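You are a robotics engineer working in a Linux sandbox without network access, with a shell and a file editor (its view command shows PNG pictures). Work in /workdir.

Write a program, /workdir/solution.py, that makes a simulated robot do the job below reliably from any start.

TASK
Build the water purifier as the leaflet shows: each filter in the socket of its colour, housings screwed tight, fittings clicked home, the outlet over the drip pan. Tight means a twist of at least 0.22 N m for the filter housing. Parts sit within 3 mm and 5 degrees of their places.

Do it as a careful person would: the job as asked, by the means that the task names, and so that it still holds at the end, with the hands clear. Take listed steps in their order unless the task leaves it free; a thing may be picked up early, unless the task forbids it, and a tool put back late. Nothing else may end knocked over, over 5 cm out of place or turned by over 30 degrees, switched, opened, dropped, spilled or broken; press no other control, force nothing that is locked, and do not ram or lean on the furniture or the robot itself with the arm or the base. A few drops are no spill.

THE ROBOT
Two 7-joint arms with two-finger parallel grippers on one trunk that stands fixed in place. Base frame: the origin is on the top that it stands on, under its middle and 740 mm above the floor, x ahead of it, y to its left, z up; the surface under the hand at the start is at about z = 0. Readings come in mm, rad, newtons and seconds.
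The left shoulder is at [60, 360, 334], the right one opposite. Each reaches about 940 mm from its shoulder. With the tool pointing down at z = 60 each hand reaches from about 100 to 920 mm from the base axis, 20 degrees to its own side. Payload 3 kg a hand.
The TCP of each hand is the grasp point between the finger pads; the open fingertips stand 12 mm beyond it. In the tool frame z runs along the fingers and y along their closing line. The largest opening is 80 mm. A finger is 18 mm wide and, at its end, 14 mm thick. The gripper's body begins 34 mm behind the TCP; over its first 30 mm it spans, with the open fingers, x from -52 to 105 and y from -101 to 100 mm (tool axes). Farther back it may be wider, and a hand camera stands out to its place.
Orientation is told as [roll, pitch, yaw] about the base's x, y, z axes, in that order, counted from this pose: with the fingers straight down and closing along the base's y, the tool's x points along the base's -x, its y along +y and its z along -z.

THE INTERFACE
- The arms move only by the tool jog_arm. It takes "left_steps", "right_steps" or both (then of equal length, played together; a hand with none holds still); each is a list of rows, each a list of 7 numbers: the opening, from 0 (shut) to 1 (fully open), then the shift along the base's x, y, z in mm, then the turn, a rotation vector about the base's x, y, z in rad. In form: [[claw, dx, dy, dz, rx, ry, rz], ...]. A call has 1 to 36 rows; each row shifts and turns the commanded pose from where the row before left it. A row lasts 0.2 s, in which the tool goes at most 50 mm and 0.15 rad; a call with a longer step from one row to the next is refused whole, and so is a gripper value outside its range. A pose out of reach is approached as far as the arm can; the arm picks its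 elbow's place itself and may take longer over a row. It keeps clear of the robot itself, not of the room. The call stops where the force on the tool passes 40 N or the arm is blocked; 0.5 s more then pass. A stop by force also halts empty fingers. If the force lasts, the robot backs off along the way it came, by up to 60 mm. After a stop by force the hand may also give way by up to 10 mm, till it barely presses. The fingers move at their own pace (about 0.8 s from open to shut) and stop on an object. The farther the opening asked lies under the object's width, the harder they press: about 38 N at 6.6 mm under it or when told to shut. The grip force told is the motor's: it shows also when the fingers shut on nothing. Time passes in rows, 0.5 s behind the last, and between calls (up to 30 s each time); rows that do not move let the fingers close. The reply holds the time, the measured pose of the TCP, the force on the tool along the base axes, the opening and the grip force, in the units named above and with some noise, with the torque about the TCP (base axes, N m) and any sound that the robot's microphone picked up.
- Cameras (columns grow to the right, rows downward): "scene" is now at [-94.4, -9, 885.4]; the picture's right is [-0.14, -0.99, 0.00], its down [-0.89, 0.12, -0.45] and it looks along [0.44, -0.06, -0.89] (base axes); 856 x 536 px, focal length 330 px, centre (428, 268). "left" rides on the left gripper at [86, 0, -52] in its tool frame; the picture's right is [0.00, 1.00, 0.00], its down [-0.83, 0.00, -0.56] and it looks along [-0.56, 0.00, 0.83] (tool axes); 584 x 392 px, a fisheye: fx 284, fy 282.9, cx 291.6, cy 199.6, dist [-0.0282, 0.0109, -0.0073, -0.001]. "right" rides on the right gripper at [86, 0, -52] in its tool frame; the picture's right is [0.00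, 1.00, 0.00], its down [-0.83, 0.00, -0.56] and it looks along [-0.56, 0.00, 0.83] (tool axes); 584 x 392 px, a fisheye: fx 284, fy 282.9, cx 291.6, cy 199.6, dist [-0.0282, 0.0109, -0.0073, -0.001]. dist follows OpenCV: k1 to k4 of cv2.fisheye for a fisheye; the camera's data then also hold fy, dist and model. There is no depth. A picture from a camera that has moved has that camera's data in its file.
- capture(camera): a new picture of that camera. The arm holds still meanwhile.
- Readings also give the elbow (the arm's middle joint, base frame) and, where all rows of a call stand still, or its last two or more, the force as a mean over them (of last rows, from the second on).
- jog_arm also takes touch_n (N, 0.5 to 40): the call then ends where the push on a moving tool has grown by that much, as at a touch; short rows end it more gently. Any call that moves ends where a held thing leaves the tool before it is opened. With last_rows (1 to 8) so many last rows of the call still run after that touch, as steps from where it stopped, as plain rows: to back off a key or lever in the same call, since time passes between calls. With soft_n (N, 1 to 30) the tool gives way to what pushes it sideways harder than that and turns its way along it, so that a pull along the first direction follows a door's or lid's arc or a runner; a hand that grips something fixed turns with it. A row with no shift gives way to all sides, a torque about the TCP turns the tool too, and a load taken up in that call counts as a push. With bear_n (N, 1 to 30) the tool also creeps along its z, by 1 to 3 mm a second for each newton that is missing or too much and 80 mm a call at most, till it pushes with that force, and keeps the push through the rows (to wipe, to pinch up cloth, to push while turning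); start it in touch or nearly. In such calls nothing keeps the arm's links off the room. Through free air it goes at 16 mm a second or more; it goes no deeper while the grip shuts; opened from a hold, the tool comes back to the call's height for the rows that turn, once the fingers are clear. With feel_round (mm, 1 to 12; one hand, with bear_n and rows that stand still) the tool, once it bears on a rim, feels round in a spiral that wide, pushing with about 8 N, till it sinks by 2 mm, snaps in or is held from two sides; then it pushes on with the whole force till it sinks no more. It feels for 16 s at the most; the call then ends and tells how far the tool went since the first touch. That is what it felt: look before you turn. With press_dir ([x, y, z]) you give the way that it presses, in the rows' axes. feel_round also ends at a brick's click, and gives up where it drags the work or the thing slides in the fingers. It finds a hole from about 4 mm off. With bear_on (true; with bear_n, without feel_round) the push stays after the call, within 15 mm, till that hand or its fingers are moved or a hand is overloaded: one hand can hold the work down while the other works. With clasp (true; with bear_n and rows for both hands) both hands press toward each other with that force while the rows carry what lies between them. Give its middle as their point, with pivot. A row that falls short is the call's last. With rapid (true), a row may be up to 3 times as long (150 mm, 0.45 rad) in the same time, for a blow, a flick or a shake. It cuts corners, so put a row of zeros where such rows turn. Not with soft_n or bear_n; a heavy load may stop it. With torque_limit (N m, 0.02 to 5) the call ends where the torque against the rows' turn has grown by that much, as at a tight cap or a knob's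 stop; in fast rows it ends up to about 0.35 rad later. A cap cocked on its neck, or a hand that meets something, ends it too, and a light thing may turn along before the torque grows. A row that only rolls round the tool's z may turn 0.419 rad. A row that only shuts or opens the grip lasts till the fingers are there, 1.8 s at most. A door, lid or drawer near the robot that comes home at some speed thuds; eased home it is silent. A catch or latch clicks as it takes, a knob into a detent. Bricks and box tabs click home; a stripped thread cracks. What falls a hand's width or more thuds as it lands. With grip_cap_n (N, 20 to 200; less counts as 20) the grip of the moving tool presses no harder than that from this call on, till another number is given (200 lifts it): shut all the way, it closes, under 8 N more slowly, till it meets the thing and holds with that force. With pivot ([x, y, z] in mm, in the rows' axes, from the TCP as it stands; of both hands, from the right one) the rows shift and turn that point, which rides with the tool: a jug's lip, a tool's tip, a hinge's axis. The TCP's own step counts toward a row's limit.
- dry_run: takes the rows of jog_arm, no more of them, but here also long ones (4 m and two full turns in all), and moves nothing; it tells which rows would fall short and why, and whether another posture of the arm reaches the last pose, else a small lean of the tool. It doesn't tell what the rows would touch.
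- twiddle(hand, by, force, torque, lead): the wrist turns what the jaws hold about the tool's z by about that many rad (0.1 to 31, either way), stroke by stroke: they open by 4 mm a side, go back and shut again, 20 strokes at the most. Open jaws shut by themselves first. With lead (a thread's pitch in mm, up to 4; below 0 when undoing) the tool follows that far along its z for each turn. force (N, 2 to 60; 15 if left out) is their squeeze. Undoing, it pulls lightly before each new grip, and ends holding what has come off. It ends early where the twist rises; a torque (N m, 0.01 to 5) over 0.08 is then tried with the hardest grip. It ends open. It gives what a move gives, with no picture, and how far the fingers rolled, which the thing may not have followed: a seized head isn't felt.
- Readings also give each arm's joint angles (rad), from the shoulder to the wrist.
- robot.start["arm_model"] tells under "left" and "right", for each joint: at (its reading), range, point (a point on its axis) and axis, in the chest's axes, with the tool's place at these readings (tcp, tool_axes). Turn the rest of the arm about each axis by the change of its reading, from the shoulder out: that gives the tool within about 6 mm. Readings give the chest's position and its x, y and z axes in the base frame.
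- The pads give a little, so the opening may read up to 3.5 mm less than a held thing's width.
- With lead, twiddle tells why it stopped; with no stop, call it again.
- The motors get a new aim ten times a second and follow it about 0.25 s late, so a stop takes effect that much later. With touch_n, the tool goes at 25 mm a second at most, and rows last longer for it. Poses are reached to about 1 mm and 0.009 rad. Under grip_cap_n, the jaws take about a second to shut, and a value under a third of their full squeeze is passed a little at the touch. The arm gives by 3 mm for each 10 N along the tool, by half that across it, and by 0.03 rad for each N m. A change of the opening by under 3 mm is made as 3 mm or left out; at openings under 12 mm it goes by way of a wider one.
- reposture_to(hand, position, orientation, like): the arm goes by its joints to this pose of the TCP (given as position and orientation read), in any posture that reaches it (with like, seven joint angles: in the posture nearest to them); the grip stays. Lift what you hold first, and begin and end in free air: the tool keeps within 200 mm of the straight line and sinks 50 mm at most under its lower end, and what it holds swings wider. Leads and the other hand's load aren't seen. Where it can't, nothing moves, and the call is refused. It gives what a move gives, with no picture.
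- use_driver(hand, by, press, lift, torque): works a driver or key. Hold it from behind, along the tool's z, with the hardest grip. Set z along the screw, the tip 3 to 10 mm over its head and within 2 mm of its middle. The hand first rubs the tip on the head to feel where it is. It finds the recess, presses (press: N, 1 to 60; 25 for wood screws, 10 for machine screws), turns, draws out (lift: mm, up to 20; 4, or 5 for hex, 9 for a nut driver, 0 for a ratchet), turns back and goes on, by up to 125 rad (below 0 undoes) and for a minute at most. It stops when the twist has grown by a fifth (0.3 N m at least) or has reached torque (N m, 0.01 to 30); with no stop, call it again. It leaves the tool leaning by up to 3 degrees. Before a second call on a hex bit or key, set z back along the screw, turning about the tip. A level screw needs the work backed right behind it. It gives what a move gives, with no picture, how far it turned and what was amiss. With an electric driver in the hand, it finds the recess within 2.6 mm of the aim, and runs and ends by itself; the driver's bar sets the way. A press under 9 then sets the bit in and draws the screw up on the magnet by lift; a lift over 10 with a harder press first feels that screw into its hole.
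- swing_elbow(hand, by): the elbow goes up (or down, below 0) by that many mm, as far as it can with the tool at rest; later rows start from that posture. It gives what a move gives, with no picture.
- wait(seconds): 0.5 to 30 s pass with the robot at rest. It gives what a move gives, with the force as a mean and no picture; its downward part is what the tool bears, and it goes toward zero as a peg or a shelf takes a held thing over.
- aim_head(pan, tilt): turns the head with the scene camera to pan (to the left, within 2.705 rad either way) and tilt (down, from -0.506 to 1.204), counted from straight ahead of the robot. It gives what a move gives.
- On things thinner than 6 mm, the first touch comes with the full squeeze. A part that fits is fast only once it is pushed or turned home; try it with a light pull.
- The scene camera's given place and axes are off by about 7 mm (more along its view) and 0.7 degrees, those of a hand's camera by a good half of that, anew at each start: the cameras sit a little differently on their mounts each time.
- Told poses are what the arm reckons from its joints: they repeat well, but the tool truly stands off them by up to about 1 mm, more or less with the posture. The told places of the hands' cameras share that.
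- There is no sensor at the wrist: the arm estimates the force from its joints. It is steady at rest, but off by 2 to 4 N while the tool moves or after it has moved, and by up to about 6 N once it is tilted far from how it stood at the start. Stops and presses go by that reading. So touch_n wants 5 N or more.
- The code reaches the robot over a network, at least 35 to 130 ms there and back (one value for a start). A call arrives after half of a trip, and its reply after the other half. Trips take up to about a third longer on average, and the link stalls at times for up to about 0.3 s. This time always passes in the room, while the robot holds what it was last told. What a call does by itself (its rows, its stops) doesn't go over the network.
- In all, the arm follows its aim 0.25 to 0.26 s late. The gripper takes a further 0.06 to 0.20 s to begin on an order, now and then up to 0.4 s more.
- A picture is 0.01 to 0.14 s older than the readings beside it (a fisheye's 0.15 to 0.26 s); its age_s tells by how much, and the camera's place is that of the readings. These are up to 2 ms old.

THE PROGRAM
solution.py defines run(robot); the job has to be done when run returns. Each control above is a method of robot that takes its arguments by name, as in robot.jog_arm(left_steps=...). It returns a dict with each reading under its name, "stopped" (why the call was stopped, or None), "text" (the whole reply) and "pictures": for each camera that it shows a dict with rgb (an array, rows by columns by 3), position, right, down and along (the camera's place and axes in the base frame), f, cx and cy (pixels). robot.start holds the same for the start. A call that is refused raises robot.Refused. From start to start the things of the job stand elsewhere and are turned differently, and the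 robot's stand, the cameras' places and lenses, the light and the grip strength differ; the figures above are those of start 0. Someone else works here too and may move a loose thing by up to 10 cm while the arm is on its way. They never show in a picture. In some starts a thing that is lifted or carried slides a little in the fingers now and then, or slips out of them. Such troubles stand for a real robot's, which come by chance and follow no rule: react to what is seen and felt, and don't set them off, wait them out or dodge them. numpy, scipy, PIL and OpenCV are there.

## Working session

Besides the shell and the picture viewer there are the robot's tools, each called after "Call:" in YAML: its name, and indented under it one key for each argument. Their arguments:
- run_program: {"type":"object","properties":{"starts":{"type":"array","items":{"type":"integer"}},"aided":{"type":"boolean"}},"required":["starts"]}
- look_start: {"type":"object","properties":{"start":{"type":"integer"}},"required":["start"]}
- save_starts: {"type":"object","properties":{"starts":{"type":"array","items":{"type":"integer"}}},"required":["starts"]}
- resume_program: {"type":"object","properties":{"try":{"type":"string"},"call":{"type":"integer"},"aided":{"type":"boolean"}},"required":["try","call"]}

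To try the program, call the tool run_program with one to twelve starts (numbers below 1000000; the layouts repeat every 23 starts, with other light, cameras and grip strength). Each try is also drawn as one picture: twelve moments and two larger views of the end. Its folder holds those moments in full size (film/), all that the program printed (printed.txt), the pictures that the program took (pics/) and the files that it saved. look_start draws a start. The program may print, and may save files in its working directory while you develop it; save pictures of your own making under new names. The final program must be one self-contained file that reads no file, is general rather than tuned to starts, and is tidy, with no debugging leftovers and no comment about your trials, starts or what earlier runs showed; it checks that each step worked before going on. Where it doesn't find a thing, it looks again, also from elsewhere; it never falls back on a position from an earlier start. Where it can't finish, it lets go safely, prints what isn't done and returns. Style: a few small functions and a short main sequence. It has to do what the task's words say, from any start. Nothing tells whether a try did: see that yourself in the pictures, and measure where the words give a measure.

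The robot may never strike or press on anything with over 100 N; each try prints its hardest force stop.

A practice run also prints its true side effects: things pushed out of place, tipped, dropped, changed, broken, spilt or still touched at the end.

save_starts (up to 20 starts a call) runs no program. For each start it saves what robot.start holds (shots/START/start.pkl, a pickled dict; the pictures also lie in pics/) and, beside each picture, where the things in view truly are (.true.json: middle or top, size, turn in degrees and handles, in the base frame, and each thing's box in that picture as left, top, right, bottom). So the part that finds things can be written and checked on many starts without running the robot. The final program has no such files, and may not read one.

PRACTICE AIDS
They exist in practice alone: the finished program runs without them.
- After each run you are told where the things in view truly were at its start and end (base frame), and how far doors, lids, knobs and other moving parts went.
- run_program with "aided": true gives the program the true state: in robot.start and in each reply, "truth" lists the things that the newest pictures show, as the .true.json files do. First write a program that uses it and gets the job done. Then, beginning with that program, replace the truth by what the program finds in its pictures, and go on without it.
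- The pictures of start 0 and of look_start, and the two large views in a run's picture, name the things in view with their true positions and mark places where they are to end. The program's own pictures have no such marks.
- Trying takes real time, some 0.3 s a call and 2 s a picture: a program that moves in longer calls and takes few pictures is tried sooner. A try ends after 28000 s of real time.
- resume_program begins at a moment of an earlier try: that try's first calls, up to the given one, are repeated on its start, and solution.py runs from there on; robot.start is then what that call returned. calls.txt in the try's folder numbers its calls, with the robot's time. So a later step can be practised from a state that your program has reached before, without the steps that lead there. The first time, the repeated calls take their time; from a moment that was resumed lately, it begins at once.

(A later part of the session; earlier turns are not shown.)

```bash
cd /workdir; cat src/00_head.py src/05_dev.py src/10_geom.py src/20_arm.py src/30_kit.py
```

```text
import contextlib
import itertools
import re

import cv2
import numpy as np
from numpy.linalg import inv, norm
from scipy.spatial.distance import cdist
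from scipy.spatial.transform import Rotation


class Trouble(Exception):
    """A step did not go as planned."""


class Blocked(Trouble):
    """No hand can get at a part, or bring it on."""

    def __init__(self, why, part):
        super().__init__(why)
        self.part = part
import pickle
COUNT = [0]; TAG = []
import os
def log(*a, **k): print(*a, **k, flush=True, **({'file': open('log.txt', 'a')} if '/runs/' in os.getcwd() else {}))
def dump(cell, name, reply, balls):
    COUNT[0] += 1
    pickle.dump(dict(name=name, reply=reply, balls=balls, reading=cell.reading, tag=TAG[:], base=cell.base.pose, parts=[(p.pose, p.seat) for p in cell.parts],
        loads={a.side: (cell.parts.index(a.load), a.held, a.hold) for a in cell.arms if a.load}, cams={n: (c.mount, c.woods) for n, c in cell.cameras.items()}), open(f'p{COUNT[0]:03d}.pkl', 'wb'))
OFFERS = []
def p6(T): return np.r_[T[:3, 3], np.degrees(rotvec(T))]
def save(cell, name='state.pkl'):
    pickle.dump(dict(middle=cell.middle, base=cell.base.pose, leaflet=cell.leaflet.pose, parts=[(p.pose, p.seat) for p in cell.parts],
                     cams={n: (c.mount, c.woods) for n, c in cell.cameras.items()}), open(name, 'wb'))
def load(cell, name):
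    s = pickle.load(open(name, 'rb')); cell.middle = s['middle']; cell.base.pose = s['base']; cell.bounds.append(walls(cell.middle))
    cell.leaflet.pose = s['leaflet']; cell.parts = [Thing(k.shape, p, 3, k) for k, (p, _) in zip(KIT, s['parts'])]
    for p, (_, seat) in zip(cell.parts, s['parts']): p.seat = seat
    for n, (m, w) in s['cams'].items(): cell.cameras[n].mount, cell.cameras[n].woods = m, w
TRUTH = []
def off(cell, part):
    """estimate minus truth, where the truth is told"""
    T = [t for t in TRUTH if norm(t['centre'] - part.middle) < 30]
    return 'err ' + str((part.middle - min(T, key=lambda t: norm(t['centre'] - part.middle))['centre']).round(1)) if T else ''
_dump = dump
def dump(cell, name, reply, balls):
    _dump(cell, name, reply, balls); TRUTH[:] = reply.get('truth') or []
def say(arm, tag, ref=None):
    r = arm.cell.reading; lines = [l for l in r['text'].split('\n') if not l.startswith(('left', 'right', 'time', 'chest', 'head ', 'stopped'))]
    log('   ', tag, 't%.0f' % r['time'], p6(inv(ref) @ arm.tool @ arm.held) if ref is not None else '', 'F', arm.read('force'), 'M', arm.read('moment'), 'gap', arm.read('finger_gap'), r['stopped'], lines)
def truth_at(cell, seat, reach=25):
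    for t in TRUTH:
        c = apply(inv(cell.base.pose @ seat), np.array([t['centre']], float))[0]
        if norm(c[:2]) < reach and 'base' not in t['name']: log('    truth', t['name'], c, 'yaw', t['yaw'], 'tilt', t['tilt'], t['foot_top_z'])
def note(cell, name, arguments):
    r = cell.reading; lines = [l for l in r['text'].split('\n') if l.startswith('heard')]
    if lines or r['stopped'] and 'as much as was asked' not in r['stopped']: log('    *', name, 't%.0f' % r['time'], (r['stopped'] or '')[:150], lines)
def base_off(cell, near):
    T = [t for t in TRUTH if 'base' in t['name']]
    return 'true ' + str((np.array(T[0]['centre'][:2]) - cell.base.pose[:2, 3]).round(1)) + ' %.1f' % ((T[0]['yaw'] - np.degrees(rotvec(cell.base.pose)[2]) + 90) % 180 - 90) if T else ''
# ---------------------------------------------------------------- frames

def rot(axis, angle):
    """Rotation matrices about x, y or z (0, 1, 2), for one angle or an array of them."""
    angle = np.asarray(angle, float)
    R = np.zeros(angle.shape + (3, 3))
    j, k = (axis + 1) % 3, (axis + 2) % 3
    R[..., axis, axis] = 1
    R[..., j, j] = R[..., k, k] = np.cos(angle)
    R[..., k, j], R[..., j, k] = np.sin(angle), -np.sin(angle)
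    return R


def frame(p=(0, 0, 0), R=np.eye(3)):
    p, R = np.asarray(p, float), np.asarray(R, float)
    T = np.zeros(np.broadcast_shapes(p.shape[:-1], R.shape[:-2]) + (4, 4))
    T[..., :3, :3], T[..., :3, 3], T[..., 3, 3] = R, p, 1
    return T


def shift(x=0., y=0., z=0.):
    return frame((x, y, z))


def turn(axis, angle):
    return frame(R=rot(axis, angle))


def nudge(v):
    """The frame of a shift and a rotation vector, six numbers."""
    return frame(v[:3], cv2.Rodrigues(np.array(v[3:6], float))[0])


def rotvec(R):
    return Rotation.from_matrix(R[..., :3, :3]).as_rotvec()


def apply(T, points):
    return points @ np.swapaxes(T[..., :3, :3], -1, -2) + T[..., None, :3, 3]


def unit(v):
    return v / (norm(v, axis=-1, keepdims=True) + 1e-12)


# ---------------------------------------------------------------- shapes

class Solid:
    """A box or a turned body: its distance field, and samples of its edges.

    An edge sample is a row of point, tangent, the normals of the two faces, and a flag for a sharp crease."""

    def __init__(self, colour, at, half, bore, edges, profile=None):
        self.colour, self.at, self.half, self.bore, self.profile = colour, at, np.array(half, float), bore, profile
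        self.inverse = inv(at)
        self.edges = np.hstack([apply(at, edges[:, :3])]
                               + [edges[:, k:k + 3] @ at[:3, :3].T for k in (3, 6, 9)] + [edges[:, 12:]])

    def distance(self, points):
        p = apply(self.inverse, points)
        d = np.abs(p) - self.half
        if self.profile is not None:
            r = np.hypot(p[..., 0], p[..., 1])
            outer = r - np.interp(p[..., 2], self.profile[:, 1], self.profile[:, 0])
            d = np.stack([np.maximum(outer, self.bore - r) if self.bore else outer, d[..., 2]], -1)
        return norm(np.maximum(d, 0), axis=-1) + np.minimum(d.max(-1), 0)


def line_samples(a, b, n1, n2, sharp, step):
    count = max(1, round(norm(b - a) / step))
    points = a + np.outer((np.arange(count) + .5) / count, b - a)
    return np.hstack([points, np.tile([*unit(b - a), *n1, *n2, sharp], (count, 1))])


def box(colour, low, high, at=np.eye(4), step=2.):
    half, axes, edges = np.subtract(high, low) / 2, np.eye(3), []
    for i, s, t in itertools.product(range(3), (-1, 1), (-1, 1)):
        n1, n2 = s * axes[i - 1], t * axes[i - 2]
        middle, along = (n1 + n2) * half, axes[i] * half
        edges.append(line_samples(middle - along, middle + along, n1, n2, 1, step))
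    return Solid(colour, at @ frame(np.add(low, high) / 2), half, 0, np.vstack(edges))


def lathe(colour, profile, at=np.eye(4), bore=0., step=2.):
    """A body turned about z from its outline: (radius, z) pairs from bottom to top."""
    profile = np.array(profile, float)
    middle = (profile[0, 1] + profile[-1, 1]) / 2
    profile[:, 1] -= middle
    loop = np.array([(r, 0, z) for r, z in [(bore, profile[0, 1]), *profile, (bore, profile[-1, 1])]])
    normals = np.cross([0, 1, 0], unit(np.roll(loop, -1, 0) - loop))
    facets = max(24, 2 * round(np.pi * profile[:, 0].max() / step))
    half_facet, edges = rot(2, np.pi / facets), []
    for i, (corner, n, before) in enumerate(zip(loop, normals, np.roll(normals, 1, 0))):
        if corner[0] > 0:
            edges.append([[*corner, 0, 1, 0, *before, *n, before @ n < .5]])
            if 0 < i < len(profile) and abs(n[2]) < .9:
                edges.append(line_samples(corner, loop[i + 1], half_facet @ n, n @ half_facet, 0, step))
    edges = np.vstack(edges)
    round_about = [np.hstack([(edges[:, :12].reshape(-1, 4, 3) @ R.T).reshape(-1, 12), edges[:, 12:]])
                   for R in rot(2, np.arange(facets) * 2 * np.pi / facets)]
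    radius = profile[:, 0].max()
    half = (radius, radius, profile[-1, 1])
    return Solid(colour, at @ shift(z=middle), half, bore, np.vstack(round_about), profile)


def rod(colour, a, b, radius):
    along = np.subtract(b, a)
    R = Rotation.align_vectors([along], [[0, 0, 1]])[0].as_matrix()
    return lathe(colour, [(radius, 0), (radius, norm(along))], frame(a, R))


def distance(shape, pose, points):
    """From the points to the nearest solid of a shape (a list of solids) that stands at pose."""
    local = apply(inv(pose), points)
    return np.min([solid.distance(local) for solid in shape], axis=0)



# ---------------------------------------------------------------- the arms' build

LIMITS = np.array([[-2.862, -1.727, -2.862, .105, -2.862, -.575, -3.647],
                   [2.862, 1.727, 2.862, 3.036, 2.862, 3.124, 2.076]])
SHOULDER, UPPER_ARM, FOREARM, HAND = np.array([(60, -360, 334), (82.5, 0, 316), (-82.5, 0, 384), (-88, 0, 207)])
MIRROR = {'right': np.eye(4), 'left': np.diag([1., -1, 1, 1])}
DOWN = np.diag([-1., 1, -1, 1])
EASY = np.array([0, 0, 0, 2., 0, 1.1, 0])
PARKED = np.array([0, -.9, 0, 2.1, 0, 1.3, 0])
LINK_BALLS = [np.array(balls, float) for balls in (
    [(0, 0, -160, 66), (0, 0, -90, 66), (0, 62, 0, 68), (0, -62, 0, 68)],
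    [(0, 0, 70, 68), (0, 0, 150, 64)],
    [(0, 0, 215, 62), (45, 0, 275, 66), (82.5, 52, 316, 62), (82.5, -52, 316, 62)],
    [(-50, 0, 50, 66), (-82.5, 0, 105, 60)],
    [(0, 0, -230, 58), (0, 35, -175, 50), (0, 75, -125, 38), (0, 88, -70, 40), (0, 80, 0, 54), (0, 30, 0, 54)],
    [(0, 0, 0, 52), (-45, 0, 0, 52), (-88, 0, -38, 48), (-88, 0, 20, 48), (-88, 0, 70, 48)])]


def link_frames(side, q):
    """The frames of the six links and of the tool, for one posture or a stack of them."""
    R = list(itertools.accumulate((rot(2 - i % 2, q[..., i]) for i in range(7)), np.matmul))
    elbow = SHOULDER + R[2] @ UPPER_ARM
    wrist = elbow + R[3] @ FOREARM
    origins = [SHOULDER, SHOULDER, SHOULDER, elbow, wrist, wrist, wrist + R[5] @ HAND]
    frames = [MIRROR[side] @ frame(p, axes) for p, axes in zip(origins, R)]
    return frames[:6], frames[6] @ MIRROR[side]


def postures(side, tools, steps=48):
    """All postures for a stack of tool poses, found by stepping the last joint, and the pose that each is for."""
    tools = MIRROR[side] @ tools @ MIRROR[side]
    index = np.repeat(np.arange(len(tools)), steps)
    q7 = np.tile(np.linspace(*LIMITS[:, 6], steps), len(tools))
    R6 = tools[index, :3, :3] @ rot(2, -q7)
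    v = np.einsum('nji,nj->ni', R6, SHOULDER - tools[index, :3, 3]) + HAND
    a, b = norm(UPPER_ARM), norm(FOREARM)
    with np.errstate(invalid='ignore'):
        q4 = np.arccos(((v ** 2).sum(1) - a * a - b * b) / (2 * a * b))
        q4 += np.arctan2(UPPER_ARM[0], UPPER_ARM[2]) - np.arctan2(FOREARM[0], FOREARM[2])
        u = -FOREARM - rot(1, -q4) @ UPPER_ARM
        spread = np.arccos(u[:, 2] / np.hypot(v[:, 0], v[:, 2]))
    found = []
    for bend in (spread, -spread):
        q6 = (np.arctan2(-v[:, 0], v[:, 2]) + bend + 1.8) % (2 * np.pi) - 1.8
        k = np.flatnonzero((q6 > LIMITS[0, 5]) & (q6 < LIMITS[1, 5]))
        w = np.einsum('nij,nj->ni', rot(1, q6[k]), v[k])
        q5 = np.angle(u[k, 0] * (w[:, 0] - 1j * w[:, 1]))
        R = R6[k] @ rot(1, -q6[k]) @ rot(2, -q5) @ rot(1, -q4[k])
        for s in (1, -1):
            q1, q3 = np.arctan2(s * R[:, 1, 2], s * R[:, 0, 2]), np.arctan2(s * R[:, 2, 1], -s * R[:, 2, 0])
            found.append(np.c_[q1, s * np.arccos(R[:, 2, 2].clip(-1, 1)), q3, q4[k], q5, q6[k], q7[k], index[k]])
    found = np.vstack(found)
    found = found[leeway(found[:, :7]) > .08]
    return found[:, :7], found[:, 7].astype(int)


def leeway(q):
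    return np.minimum(q - LIMITS[0], LIMITS[1] - q).min(-1)


def strain(q):
    """How awkward postures are: far from the easy one, near a joint's end or nearly stretched out."""
    return ((q - EASY) ** 2 @ [.1, .1, .25, .05, .15, .1, .05] + 30 * np.maximum(0, .35 - leeway(q)) ** 2
            + 20 * np.maximum(0, .9 - q[..., 3]) ** 2)


def hand_balls(opening):
    """Balls (x, y, z, radius) that fill the hand, in the tool frame."""
    grid, y = itertools.product, opening / 2
    fingers = [(x, side * (y + out), z, r) for side in (-1, 1) for xs, outs, z, r in (
        ((-7, 7), (2, 12), 10, 2), ((0,), (7,), 0, 9), ((0,), (10,), -14, 12), ((0,), (13,), -28, 13))
        for x, out in grid(xs, outs)]
    body = [*grid((-10, 10), np.linspace(-91, 91, 13), [-44], [10]), *grid([0], np.linspace(-80, 80, 7), [-62], [23]),
            *grid([0], np.linspace(-76, 76, 5), [-86], [28]), (0, 0, -122, 46), *grid([0], (-62, 62), [-128], [30])]
    plug = [*grid([-48], (-13, 13), (-49, -77), [4]), (-36, 0, -63, 18)]
    camera = [(x, s, z, 3) for (x, z), s in grid(((102, -62), (92, -49), (78, -59), (88, -73)), (-10, 10))]
    return np.array(fingers + body + plug + camera + [(90, 0, -61, 14), (64, 0, -74, 12), (42, 0, -80, 12)], float)


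def carry(T, balls):
    centres = apply(T, balls[..., :3])
    return np.concatenate([centres, np.broadcast_to(balls[..., 3:], centres.shape[:-1] + (1,))], -1)


def arm_balls(side, q, in_hand):
    """The balls of the links, from the shoulder out, and of the hand with its load."""
    links, tool = link_frames(side, q)
    return [carry(T, balls) for T, balls in zip(links, LINK_BALLS)] + [carry(tool, in_hand)]


def ball_gap(a, b):
    a, b = a[..., None, :], b[..., None, :, :]
    return (norm(a[..., :3] - b[..., :3], axis=-1) - a[..., 3] - b[..., 3]).min((-1, -2))


def follow(side, q, tools):
    """The postures nearest to q that reach the tool poses, and whether they do."""
    goal = MIRROR[side] @ tools @ MIRROR[side]
    for _ in range(8):
        links, tool = link_frames('right', q)
        axes = np.stack([T[..., :3, 2 - i % 2] for i, T in enumerate(links + [tool])], -2)
        levers = np.stack([(tool - T)[..., :3, 3] for T in links + [tool]], -2)
        J = np.concatenate([np.cross(axes, levers) / 300, axes], -1)
        miss = np.concatenate([(goal - tool)[..., :3, 3] / 300, rotvec(goal @ inv(tool))], -1)
        yielding = J * np.clip(np.minimum(q - LIMITS[0], LIMITS[1] - q) / .4, .02, 1)[..., None] ** 2
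        step = yielding @ np.linalg.solve(np.swapaxes(J, -1, -2) @ yielding + 1e-5 * np.eye(6), miss[..., None])
        q = q + step[..., 0] / np.maximum(1, 2 * np.abs(step).max(-2))
    return q, (norm(miss, axis=-1) < 1e-3) & (leeway(q) > .05)


# ---------------------------------------------------------------- the kit

WOOD, WHITE, DARK, BLUE, GREEN, BEIGE, CLEAR, STEEL = range(8)
TOP = 40
RIM = 62
SOCKETS = {'sediment': (-135, BEIGE), 'carbon': (-45, DARK), 'membrane': (45, BLUE), 'mineral': (135, GREEN)}
SEATS = [shift(x, 52, TOP) for x, _ in SOCKETS.values()]
JUMPER_SEATS = [shift(x, -8, TOP) for x in (-90, 0, 90)]
GAUGE_SEAT, KNOB_SEAT, OUTLET_SEAT, PAN_SEAT = (shift(x, y, TOP) for x, y in
                                                ((-140, -58), (-60, -58), (45, -58), (125, -61)))
HALF_TURN = turn(2, [0, np.pi])
ALL_ROUND = turn(2, np.arange(24) * np.pi / 12)
QUARTER = np.pi / 2


def base_shape():
    pegs = [seat @ shift(x) for seat in JUMPER_SEATS for x in (-20, 20)] + [GAUGE_SEAT, KNOB_SEAT, OUTLET_SEAT]
    tray = [((36.3, -31.1, 0), (39.1, 31.1, 5)), ((14, 28.3, 0), (36.3, 31.1, 5)), ((-36.3, 28.3, 0), (-14, 31.1, 5))]
    return ([box(WHITE, (-189.4, -99.4, 2), (189.4, 99.4, TOP - 2), step=8)]
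            + [lathe(colour, [(23.1, 0), (23.1, RIM - TOP)], seat, 18.5) for seat, (_, colour) in zip(SEATS, SOCKETS.values())]
            + [lathe(STEEL, [(4.5, 0), (4.5, 8.5)], peg) for peg in pegs]
            + [box(WHITE, low, high, PAN_SEAT @ T, 4) for low, high in tray for T in HALF_TURN])


def tip_depth(tilt):
    """How far the fingers' lowest corner lies under the TCP of a tilted hand."""
    return 12 * np.cos(tilt) + 9 * abs(np.sin(tilt))


def grasp(spin, tilt, height, back=0.):
    """A tool pose in a part's frame; with a positive tilt the hand leans so that its camera rises."""
    return turn(2, spin) @ shift(back * np.sign(tilt), 0, height) @ turn(1, tilt) @ DOWN


def low_grasps(spin, tips, tilts):
    """Grasps from above whose fingertips stay at the given height."""
    return [grasp(spin, t, tips + tip_depth(t)) for t in np.radians(tilts)]


def side_grasps(spin, height, axis_height, tilts):
    """Grasps of a part that may lie on its side, drawn back so that the fingertips then clear the table."""
    return [grasp(spin, t, height, max(0, 2 + tip_depth(QUARTER - abs(t)) - axis_height)) for t in np.radians(tilts)]


def lying(height, slope=0.):
    return shift(z=height) @ turn(0, QUARTER + slope)


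def lying_grasps(x, z, tilts):
    """Grasps from above of a lying jumper, with the fingers closing along its sockets."""
    return [inv(lying(9.5, .03)) @ T @ G for T in shift(x, -z) @ HALF_TURN for G in low_grasps(0, 2.5, tilts)]


class Kind:
    """A sort of part: its shape, its turns that look alike, its grasps by their width in the jaws, its ways to rest,
    the squeeze in N that it takes, and the blur in mm with which a picture shows its foot in the hand."""

    def __init__(self, name, shape, alike, grips, rests=(), leans=(0,), squeeze=200, blur=2.5):
        self.name, self.shape, self.alike, self.rests, self.leans = name, shape, alike, [np.eye(4), *rests], turn(0, leans)
        self.squeeze, self.blur = squeeze, blur
        grips = [(width, G, hand_balls(min(80, width + PLAY))) for width, grasps in grips.items() for G in grasps]
        self.widths, self.grasps = map(np.array, zip(*(
            (width, G) for width, G, hand in grips if (distance(shape, inv(G), hand[:, :3]) > hand[:, 3] + 1).all())))
        points = np.vstack([solid.edges[:, :3] for solid in shape])
        self.middle = (points.min(0) + points.max(0)) / 2
        points = points[np.unique(np.round(points / 14), axis=0, return_index=True)[1]]
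        self.balls = np.c_[points, np.full(len(points), 3.)]


def outlet_shape():
    bends = [(0, 26), (0, 111.5), (4.2, 121.8), (14.5, 126), (68, 126), (73, 124), (75, 119), (75, 109)]
    return ([lathe(WHITE, [(20.1, 0), (21.1, 1), (21.1, 12), (20.1, 13)]), lathe(WHITE, [(11, 13), (11, 23), (8, 26)])]
            + [rod(STEEL, (x, 0, z), (u, 0, w), 3.7) for (x, z), (u, w) in zip(bends, bends[1:])])


PLAY = 15
TILTS = (0, -12, 15, -22, 30, -29, 42, 52)
BASE = base_shape()
LEAFLET = [box(WHITE, (-210, 0, 4), (210, 3, 301), turn(0, -.52), 8), box(WHITE, (-205, 15, 0), (205, 150, 21), step=40)]
GASKET = Kind('gasket', [lathe(DARK, [(27.5, 0), (28.5, 1), (28.5, 7), (27.5, 8)], bore=24)], ALL_ROUND,
              {4.8: [shift(y=y) @ G for y in (-25.8, 25.8) for G in low_grasps(0, 3.5, TILTS)]}, squeeze=20, blur=.6)
FILTERS = [Kind(name + ' filter', [lathe(WHITE, [(18, 0), (18, 15)]), lathe(colour, [(17, 15), (17, 94.3), (15.3, 96)])],
                ALL_ROUND, {34: side_grasps(0, 82, 17, (0, -20, 20, -40, 40, -60, 60, -90, 75, 90))}, [lying(18, .01)])
           for name, (_, colour) in SOCKETS.items()]
HOUSING = Kind('housing', [lathe(CLEAR, [(26.6, 0), (26.6, 80)]), lathe(WHITE, [(28.7, 80), (28.7, 98.5), (26.2, 101)])], ALL_ROUND,
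               {57: side_grasps(0, 90, 28, (0, -20, 20, -30, -40, -50, -60, -75, -90, -110, 45, 60, 75, 90, 110, 130)),
                53: side_grasps(0, 50, 27, (-70, -90, -110, 70, 90, 110)) + side_grasps(0, 18, 27, (-90, -115, 90, 115))},
               [lying(26.6, -.025)], blur=6)
JUMPER = Kind('jumper', [lathe(WHITE, [(9.5, 0), (9.5, 11.2), (8.5, 11.5), (8.5, 26.3), (5.3, 30)], shift(x), step=1.7)
                         for x in (-20, 20)] + [rod(BLUE, (-11, 0, 20.4), (11, 0, 20.4), 5)], HALF_TURN,
              {57: [grasp(QUARTER, t, 19) for t in np.radians((0, -12, 12, -24))]
               + side_grasps(QUARTER, 21.5, 9.5, (-40, -45, -55, -70, -90, -112, 55, 60, 75, 90, 112, 130)),
               30: lying_grasps(20, 15, (0, -22, 22, 45)) + lying_grasps(-20, 15, (0, -22, 22, 45)), 10: lying_grasps(0, 20.4, [0])},
              [lying(9.5, .03)], leans=(0, -.22, .22), squeeze=20, blur=1.2)
KNOB = Kind('knob', [lathe(BLUE, [(16, 0), (16, 17.5), (13.5, 20)])], ALL_ROUND, {32: low_grasps(0, 5, TILTS)}, blur=2)
GAUGE = Kind('gauge', [lathe(WOOD, [(11, 0), (11, 14)]), lathe(WOOD, [(20, 14), (20, 25)]), lathe(WHITE, [(19.7, 25), (19.7, 26)])],
             ALL_ROUND, {40: low_grasps(0, 10, TILTS) + [G @ shift(z=-6) for G in low_grasps(0, 12, (-35, 55))]})
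PAN = Kind('drip pan', [box(STEEL, (-35.5, -27.5, 0), (35.5, 27.5, 2.8))]
           + [box(STEEL, low, (35.5, 27.5, 18), T) for low in ((-35.5, 24.7, 0), (32.7, -27.5, 0)) for T in HALF_TURN],
           HALF_TURN, {71: low_grasps(QUARTER, 7, TILTS), 55: low_grasps(0, 7, TILTS)}, blur=2)
GRID = Kind('drip grid', [box(BLUE, (-31, 20, 0), (31, 23, 20), T) for T in HALF_TURN]
            + [box(BLUE, (x - 1.7, -20, 16), (x + 1.7, 20, 20)) for x in np.linspace(-29.3, 29.3, 8)],
            HALF_TURN, {62: low_grasps(QUARTER, 14, TILTS[:5]), 46: low_grasps(0, 14, TILTS[:5])}, blur=1.2)
OUTLET = Kind('outlet', outlet_shape(), HALF_TURN[:1],
              {9: [T @ G for T in HALF_TURN for z in (55, 95) for G in side_grasps(QUARTER, z, 21.7 - z / 8, (-42, -55, -70, -90, 55, 70, 90))]
               + [grasp(spin, t, 123) for spin in (0, np.pi) for t in np.radians((0, -20, 20))]},
              [T @ lying(21.7, .125) @ T for T in HALF_TURN])
KIT = [GASKET] * 4 + FILTERS + [HOUSING] * 4 + [JUMPER] * 3 + [KNOB, GAUGE, PAN, GRID, OUTLET]
PLAINEST_FIRST = FILTERS + [GRID, KNOB, HOUSING, JUMPER, OUTLET, GAUGE, PAN, GASKET]
```

```bash
cd /workdir; cat src/35_view.py src/40_plan.py src/50_robot.py
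```

```text
# ---------------------------------------------------------------- pictures

EYE = frame((86, 0, -52), rot(1, -.5991) @ rot(2, QUARTER))
WOOD_RGB = np.array([90, 61, 39.])


def sample(image, uv, how=cv2.INTER_LINEAR):
    return cv2.remap(image, uv.astype(np.float32), None, how)


def ramp(value, low, high):
    return np.clip((value - low) / (high - low), 0, 1)


def likeness(rgb):
    """How much pixels look like each of the kit's colours, from 0 to 1."""
    r, light, b = np.moveaxis(np.log(np.maximum(rgb, 0) + 6), -1, 0)
    red, blue = r - light - .04, b - light + .07
    plain = ramp(np.hypot(red, blue), .24, .08)
    pale = plain * ramp(light, 3.95, 4.3)
    beige = ramp(-blue - red, .02, .07) * ramp(np.abs(red - .03), .16, .08) * ramp(light, 4, 4.4)
    return np.stack([ramp(red, .06, .17) * ramp(light, 3.3, 3.7), pale * (.6 + .4 * ramp(light, 4.6, 4.85)),
                     np.maximum(plain * ramp(light, 4.3, 4), ramp(light, 4, 3.5) * ramp(red, -.2, -.1)),
                     ramp(blue - red, .1, .5), ramp(-red - blue, .2, .6) * ramp(red, 0, -.15), beige,
                     np.maximum(pale * (1 - .4 * ramp(light, 4.65, 4.9)), .5 * ramp(np.hypot(red, blue), .42, .3) * ramp(light, 3.7, 4)),
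                     ramp(np.hypot(red, blue), .3, .12)], -1)


class Camera:
    """What is learnt about a camera: how it sits on its mount and how it renders colour."""

    def __init__(self):
        self.mount, self.woods = np.eye(4), []

    def move(self, T):
        self.mount = self.mount @ T

    def gain(self, rgb):
        r, g, b = np.moveaxis(rgb, -1, 0)
        wood = rgb[(r > 1.25 * g) & (g > 1.15 * b) & (r > 35)]
        if len(self.woods) < 5 and len(wood) > 8000:
            self.woods.append(np.median(wood, 0))
        return WOOD_RGB / np.mean(self.woods or [WOOD_RGB], 0)


class View:
    """A picture with its lens, its place and the pixels that the robot itself hides."""

    def __init__(self, picture, camera, robot_balls):
        self.lens, self.camera = picture, camera
        rgb = picture['rgb'].astype(np.float32)
        self.rgb = (rgb * camera.gain(rgb)).astype(np.float32)
        axes = np.array([picture[k] for k in ('right', 'down', 'along')]).T
        self.told = frame(picture['position'], Rotation.from_matrix(axes).as_matrix())
        self.open = np.zeros(rgb.shape[:2], np.uint8)
        self.open[3:-3, 3:-3] = 1
        if 'dist' in picture:
            self.open &= cv2.circle(0 * self.open, (round(picture['cx']), round(picture['cy'])), 280, 1, -1)
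        rim = np.c_[np.cos(np.arange(16) * np.pi / 8), np.sin(np.arange(16) * np.pi / 8)]
        for ball in carry(inv(self.pose), robot_balls):
            centre, radius = ball[:3], 1.15 * ball[3] + 2
            if norm(centre) > max(45, radius) and centre[2] > -radius:
                across = np.linalg.svd(centre[None])[2][1:]
                outline = self.pixels(centre * np.sqrt(1 - (radius / norm(centre)) ** 2) + radius * rim @ across)
                cv2.fillPoly(self.open, [outline.clip(-5000, 5000).astype(np.int32)], 0)

    @property
    def pose(self):
        return self.told @ self.camera.mount

    def move(self, T):
        self.told = self.told @ T

    def pixels(self, p):
        """Where points in the camera's frame show."""
        lens = self.lens
        r = np.hypot(p[..., 0], p[..., 1]) + 1e-9
        t = np.arctan2(r, p[..., 2])
        bent = t * np.polyval([*lens['dist'][::-1], 1], np.minimum(t * t, 2)) if 'dist' in lens else np.tan(t.clip(0, 1.5))
        return p[..., :2] * (bent / r)[..., None] * (lens['f'], lens.get('fy', lens['f'])) + (lens['cx'], lens['cy'])

    def project(self, points):
        return self.pixels(apply(inv(self.pose), points))

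    def cover(self, things, rim=5):
        """The pixels that the things take up, and a rim round them."""
        mask = np.zeros_like(self.open)
        for thing in things:
            for solid in thing.shape:
                outline = self.project(apply(thing.pose, solid.edges[:, :3])).astype(np.int32)
                cv2.fillConvexPoly(mask, cv2.convexHull(outline), 1)
        return cv2.dilate(mask, np.ones((rim, rim), np.uint8))


def viewpoints(target, distance, slants):
    """Tool poses from which a hand's camera has the target in the clear part of its picture."""
    eye = shift(z=distance) @ turn(1, -.15) @ frame(R=[[0, 1, 0], [1, 0, 0], [0, 0, -1]])
    return (frame(target) @ ALL_ROUND[:, None] @ turn(1, slants) @ eye @ inv(EYE)).reshape(-1, 4, 4)


# ---------------------------------------------------------------- planning

HOVER = 90
SWEEP = np.array([650, 650, 450, 550, 280, 280, 130])


class Thing:
    """A shape at a pose; doubt is the gap, in mm, that an arm keeps from it at the least."""

    def __init__(self, shape, pose, doubt, kind=None):
        self.shape, self.pose, self.doubt, self.kind = shape, pose, doubt, kind
        self.seat, self.failed, self.seen = None, [], 0.

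    @property
    def middle(self):
        return self.pose[:3, 3] + (self.pose[:3, :3] @ self.kind.middle if self.kind else 0)


class Clutter:
    """Things and balls to keep clear of."""

    def __init__(self, things, balls=(), reach=4):
        blocks = [(thing.pose @ solid.at, solid.half, solid.profile is not None, solid.bore, 0, thing.doubt)
                  for thing in things for solid in thing.shape]
        blocks += [(frame(ball[:3]), np.zeros(3), False, 0, ball[3], 15) for ball in balls]
        poses, self.half, self.turned, self.bore, self.radius, self.doubt = map(np.array, zip(*blocks))
        self.inverse, self.centre = inv(poses)[:, :3], poses[:, :3, 3]
        self.reach = norm(self.half, axis=1) + self.radius + reach * self.doubt

    def room(self, balls):
        """The gap round each ball, counted in doubts, up to four."""
        flat = balls.reshape(-1, 4)
        i, j = np.nonzero(cdist(flat[:, :3], self.centre) - flat[:, 3:] < self.reach)
        p = np.einsum('nij,nj->ni', self.inverse[j], np.c_[flat[i, :3], np.ones(len(i))])
        turned = self.turned[j]
        p[turned, 0], p[turned, 1] = np.hypot(p[turned, 0], p[turned, 1]), 0
        d = np.abs(p) - self.half[j]
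        d[:, 0] = np.where(self.bore[j] > 0, np.maximum(d[:, 0], self.bore[j] - p[:, 0]), d[:, 0])
        gap = norm(np.maximum(d, 0), axis=1) + np.minimum(d.max(1), 0) - self.radius[j] - flat[i, 3]
        room = np.full(len(flat), 4.)
        np.minimum.at(room, i, gap / self.doubt[j])
        return room.reshape(balls.shape[:-1])


def arm_room(side, clutter, q, in_hand):
    """The least room that postures leave to the clutter and to the arm itself."""
    balls = arm_balls(side, q, in_hand)
    coarse = balls[6][..., ::2, :]
    shoulder = ball_gap(np.concatenate(balls[4:6] + [coarse], -2), np.concatenate(balls[:2], -2))
    forearm = ball_gap(coarse, np.concatenate(balls[2:4] + [balls[4][..., :3, :]], -2))
    return np.minimum(clutter.room(np.concatenate(balls[1:], -2)).min(-1), np.minimum(shoulder - 25, forearm) / 6)


def rate(side, clutter, tools, hands, hover=HOVER):
    """For each tool pose, the cost and the posture of the best way to come down on it; inf where there is none."""
    costs, best = np.full(len(tools), np.inf), np.zeros((len(tools), 7))
    hands = np.broadcast_to(hands, (len(tools), *hands.shape[-2:]))
    room = clutter.room(carry(tools, hands))
    k = np.flatnonzero(room.min(1) > 1)
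    for lift in (.2, .5, 1):
        room[k] = np.minimum(room[k], clutter.room(carry(shift(z=lift * hover) @ tools[k], hands[k])))
        k = k[room[k].min(1) > 1]
    q, index = postures(side, tools[k])
    index = k[index]
    order = np.lexsort((strain(q), index))
    rank = np.arange(len(order)) - np.searchsorted(index[order], index[order])
    order = order[np.isin(rank, (0, 2, 5, 9, 14, 20, 28))]
    if len(order):
        q, index = q[order], index[order]
        above, reached = follow(side, q, shift(z=hover) @ tools[index])
        links = np.minimum(arm_room(side, clutter, q, hands[index, ::9] - (0, 0, 0, 8)),
                           arm_room(side, clutter, above, hands[index]))
        cost = (np.maximum(strain(q), strain(above)) + 2 * ((above - q) ** 2).sum(1) + .3 * (4 - links) ** 2
                + .5 * (4 - np.sort(room[index], 1)[:, :12].mean(1)) ** 2)
        cost[~reached | (links < 1)] = np.inf
        order = np.argsort(-cost)
        costs[index[order]], best[index[order]] = cost[order], q[order]
    return costs, best


def route(side, clutter, start, goal, in_hand):
    """Postures that lead from start to goal with room to spare, found by growing a tree from either end."""
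    random = np.random.default_rng()
    for spare in (18, 8, 0):
        balls = in_hand + (0, 0, 0, spare)
        ends = arm_room(side, clutter, np.array([start, goal]), balls)

        def clear(a, b):
            q = np.linspace(a, b, int(norm((b - a) * SWEEP) / 14) + 2)
            away = norm((q[:, None] - [start, goal]) * SWEEP, axis=-1)
            wanted = np.minimum(2, (ends - .1 + np.maximum(0, away - 25) / 20).min(1))
            return all((arm_room(side, clutter, q[k::4], balls) > wanted[k::4]).all() for k in range(min(4, len(q))))

        if clear(start, goal):
            return [goal]
        trees = [[start]], [[goal]]
        for attempt in range(250):
            near = start + random.random() * (goal - start) + random.normal(0, .25 + attempt / 200, 7)
            via = np.clip(near + random.random() * .4 * (PARKED - near), LIMITS[0] + .1, LIMITS[1] - .1)
            if arm_room(side, clutter, via, balls) < 2:
                continue
            joined = []
            for tree in trees:
                branch = min(tree, key=lambda path: norm((path[-1] - via) * SWEEP))
                if clear(branch[-1], via):
                    tree.append(branch + [via])
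                    joined.append(tree[-1])
            if len(joined) == 2:
                path, short = joined[0] + joined[1][-2::-1], [start]
                while len(path) > 1:
                    path = path[next((k for k in range(len(path) - 1, 1, -1) if clear(path[0], path[k])), 1):]
                    short.append(path[0])
                return short[1:]
    raise Trouble(f'no free way for the {side} arm')


# ---------------------------------------------------------------- the robot

class Arm:
    """One arm; load is the part in its fingers, held that part's pose in the tool frame, hold its arm and grasp."""

    def __init__(self, cell, side):
        self.cell, self.side = cell, side
        self.opening = min(80., self.gap)
        self.load = self.held = self.hold = None

    def read(self, name):
        return np.array(self.cell.reading[f'{self.side}_{name}'], float)

    @property
    def gap(self):
        return float(self.read('finger_gap'))

    @property
    def joints(self):
        return self.read('joint angles')

    @property
    def tool(self):
        return frame(self.read('position'), Rotation.from_euler('xyz', self.read('orientation')).as_matrix()) @ DOWN

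    def in_hand(self):
        hand = hand_balls(self.gap)
        return np.vstack([hand, carry(self.held, self.load.kind.balls)]) if self.load else hand

    def clutter(self, things=None, now=False):
        """The things to keep clear of, with the other arm where it is now or else where it parks."""
        other = next(arm for arm in self.cell.arms if arm is not self)
        balls = np.vstack(arm_balls(other.side, other.joints if now else PARKED, np.array([(0, 0, -65, 115.)])))
        return Clutter(self.cell.bounds + (self.cell.things() if things is None else things), balls)

    def play(self, rows, **options):
        """Plays rows of shift and turn; tells why they were stopped, if they were."""
        rows = [[self.opening / 80, *map(float, row)] for row in rows]
        return self.cell.call('jog_arm', **{self.side + '_steps': rows}, **options)['stopped']

    def way_to(self, goal):
        return np.r_[(goal - self.tool)[:3, 3], rotvec(goal @ inv(self.tool))]

    def jog(self, goal, step=20., **options):
        """Goes straight toward a tool pose close by; tells why it was stopped, if it was."""
        way = self.way_to(goal)
        count = min(36, int(max(norm(way[:3]) / step, norm(way[3:]) / .1)) + 1)
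        return self.play([way / count] * count, **options)

    def check_at(self, goal):
        if norm(self.way_to(goal) * (1, 1, 1, 60, 60, 60)) > 4:
            raise Trouble(f'the {self.side} hand did not get to its place')

    def go(self, goal, **options):
        """Goes straight to a tool pose close by, and makes sure that it got there."""
        if stopped := self.jog(goal, **options):
            raise Trouble(f'the {self.side} hand was hindered: {stopped}')
        self.check_at(goal)

    def grip(self, opening, **options):
        self.opening = float(opening)
        self.play([np.zeros(6)], **options)

    def press(self, force, rows=5, **options):
        self.play([np.zeros(6)] * rows, bear_n=force, press_dir=[0, 0, -1], **options)

    def swing(self, q, depth=0):
        """Goes straight by the joints to a posture, in pieces that the robot accepts; tells whether it took that one."""
        start = self.joints
        path = link_frames(self.side, np.linspace(start, q, 9))[1]
        sag = min(path[0, 2, 3], path[-1, 2, 3]) - path[:, 2, 3].min()
        bulge = norm(path[:, :3, 3] - np.linspace(path[0, :3, 3], path[-1, :3, 3], 9), axis=1).max()
        if sag < 25 and bulge < 100:
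            angles = Rotation.from_matrix((path[-1] @ DOWN)[:3, :3]).as_euler('xyz')
            with contextlib.suppress(self.cell.robot.Refused):
                if stopped := self.cell.call('reposture_to', hand=self.side, position=path[-1, :3, 3].tolist(),
                                             orientation=angles.tolist(), like=q.tolist())['stopped']:
                    raise Trouble(f'the {self.side} arm was hindered: {stopped}')
                if np.abs(self.joints - q).max() > .25: log('  posture', start, q, self.joints)
                return np.abs(self.joints - q).max() < .25
            log('refused', depth, start, q)
        if depth < 3:
            return self.swing((start + q) / 2, depth + 1) and self.swing(q, depth + 1)
        self.go(path[-1], touch_n=15)
        return True

    def travel(self, q):
        """Goes round the clutter to a posture, and plans anew where the arm takes another one on the way."""
        for _ in range(4):
            if np.abs(q - self.joints).max() < .01 or all(
                    map(self.swing, route(self.side, self.clutter(now=True), self.joints, q, self.in_hand()))):
                return
        self.check_at(link_frames(self.side, q)[1])

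    def reach(self, goal):
        """Goes through free air to a tool pose close by, keeping its posture."""
        for _ in range(3):
            q, reached = follow(self.side, self.joints, goal)
            if not reached or self.swing(q):
                break
        self.check_at(goal)


class Cell:
    """The robot and what is known of the things round it."""

    def __init__(self, robot):
        self.robot, self.reading, self.heard = robot, robot.start, ''
        self.arms = [Arm(self, side) for side in MIRROR]
        self.cameras = {name: Camera() for name in (*MIRROR, 'scene')}
        self.bounds = [Thing([box(WOOD, (-1500, -1500, -50), (1500, 1500, 0), step=5000)], np.eye(4), 1.5),
                       Thing([box(DARK, (-190, -110, 800), (-50, 110, 1000), step=5000)], np.eye(4), 10),
                       *(Thing([lathe(WHITE, [(103, 0), (103, 200)])], shift(60, y), 2) for y in (-360, 360))]
        self.fixtures, self.parts = robot_fixtures(), [Thing(kind.shape, None, 3, kind) for kind in KIT]
        self.base, self.leaflet = Thing(BASE, None, 1.5), Thing(LEAFLET, None, 6)
        self.active, self.middle = self.arms[0], None

    def call(self, name, **arguments):
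        self.reading = getattr(self.robot, name)(**arguments)
        note(self, name, arguments)
        self.heard += ''.join(line for line in self.reading['text'].splitlines() if line.startswith('heard'))
        for arm in self.arms:
            if arm.load and arm.gap < max(1, arm.load.kind.widths[arm.hold[1]] - 6):
                part, arm.load, part.pose = arm.load, None, None
                raise Trouble(f'the {part.kind.name} slipped out of the fingers')
        return self.reading

    def look(self, name):
        self.call('wait', seconds=.5)
        balls = np.vstack([np.vstack(arm_balls(arm.side, arm.joints, hand_balls(arm.gap))) for arm in self.arms])
        reply = self.robot.capture(camera=name)
        dump(self, name, reply, balls)
        return View(reply['pictures'][name], self.cameras[name], balls)

    def use(self, arm, q):
        """Takes an arm to a posture, with the other one out of its way."""
        for other in self.arms:
            if other is not arm:
                other.travel(PARKED)
        self.active = arm
        arm.travel(q)

    def things(self, *but):
        but += tuple(arm.load for arm in self.arms)
        things = [*self.fixtures, self.leaflet, self.base, *self.parts]
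        return [thing for thing in things if thing.pose is not None and thing not in but]

    def loose(self, kind=None):
        return [part for part in self.parts if part.seat is None and kind in (None, part.kind)]

    def move_base(self, pose):
        self.base.pose = pose
        for part in self.parts:
            if part.seat is not None:
                part.pose = pose @ part.seat


def robot_fixtures():
    """The arms' feet and the post that bears the head."""
    foot = [lathe(WHITE, [(74, 0), (74, 60)]), lathe(WHITE, [(64, 60), (64, 150)]),
            box(WHITE, (-155, -95, 0), (-20, 95, 100), step=50)]
    post = [lathe(DARK, [(52, 0), (52, 45)]), box(DARK, (-40, -30, 45), (85, 30, 95), step=50),
            *(rod(DARK, (-.1 * z, 0, z), (-.1 * z - 15, 0, z + 150), 30) for z in range(0, 900, 150))]
    return [Thing(post, np.eye(4), 6), *(Thing(foot, shift(60, y), 5) for y in (-360, 360))]
```

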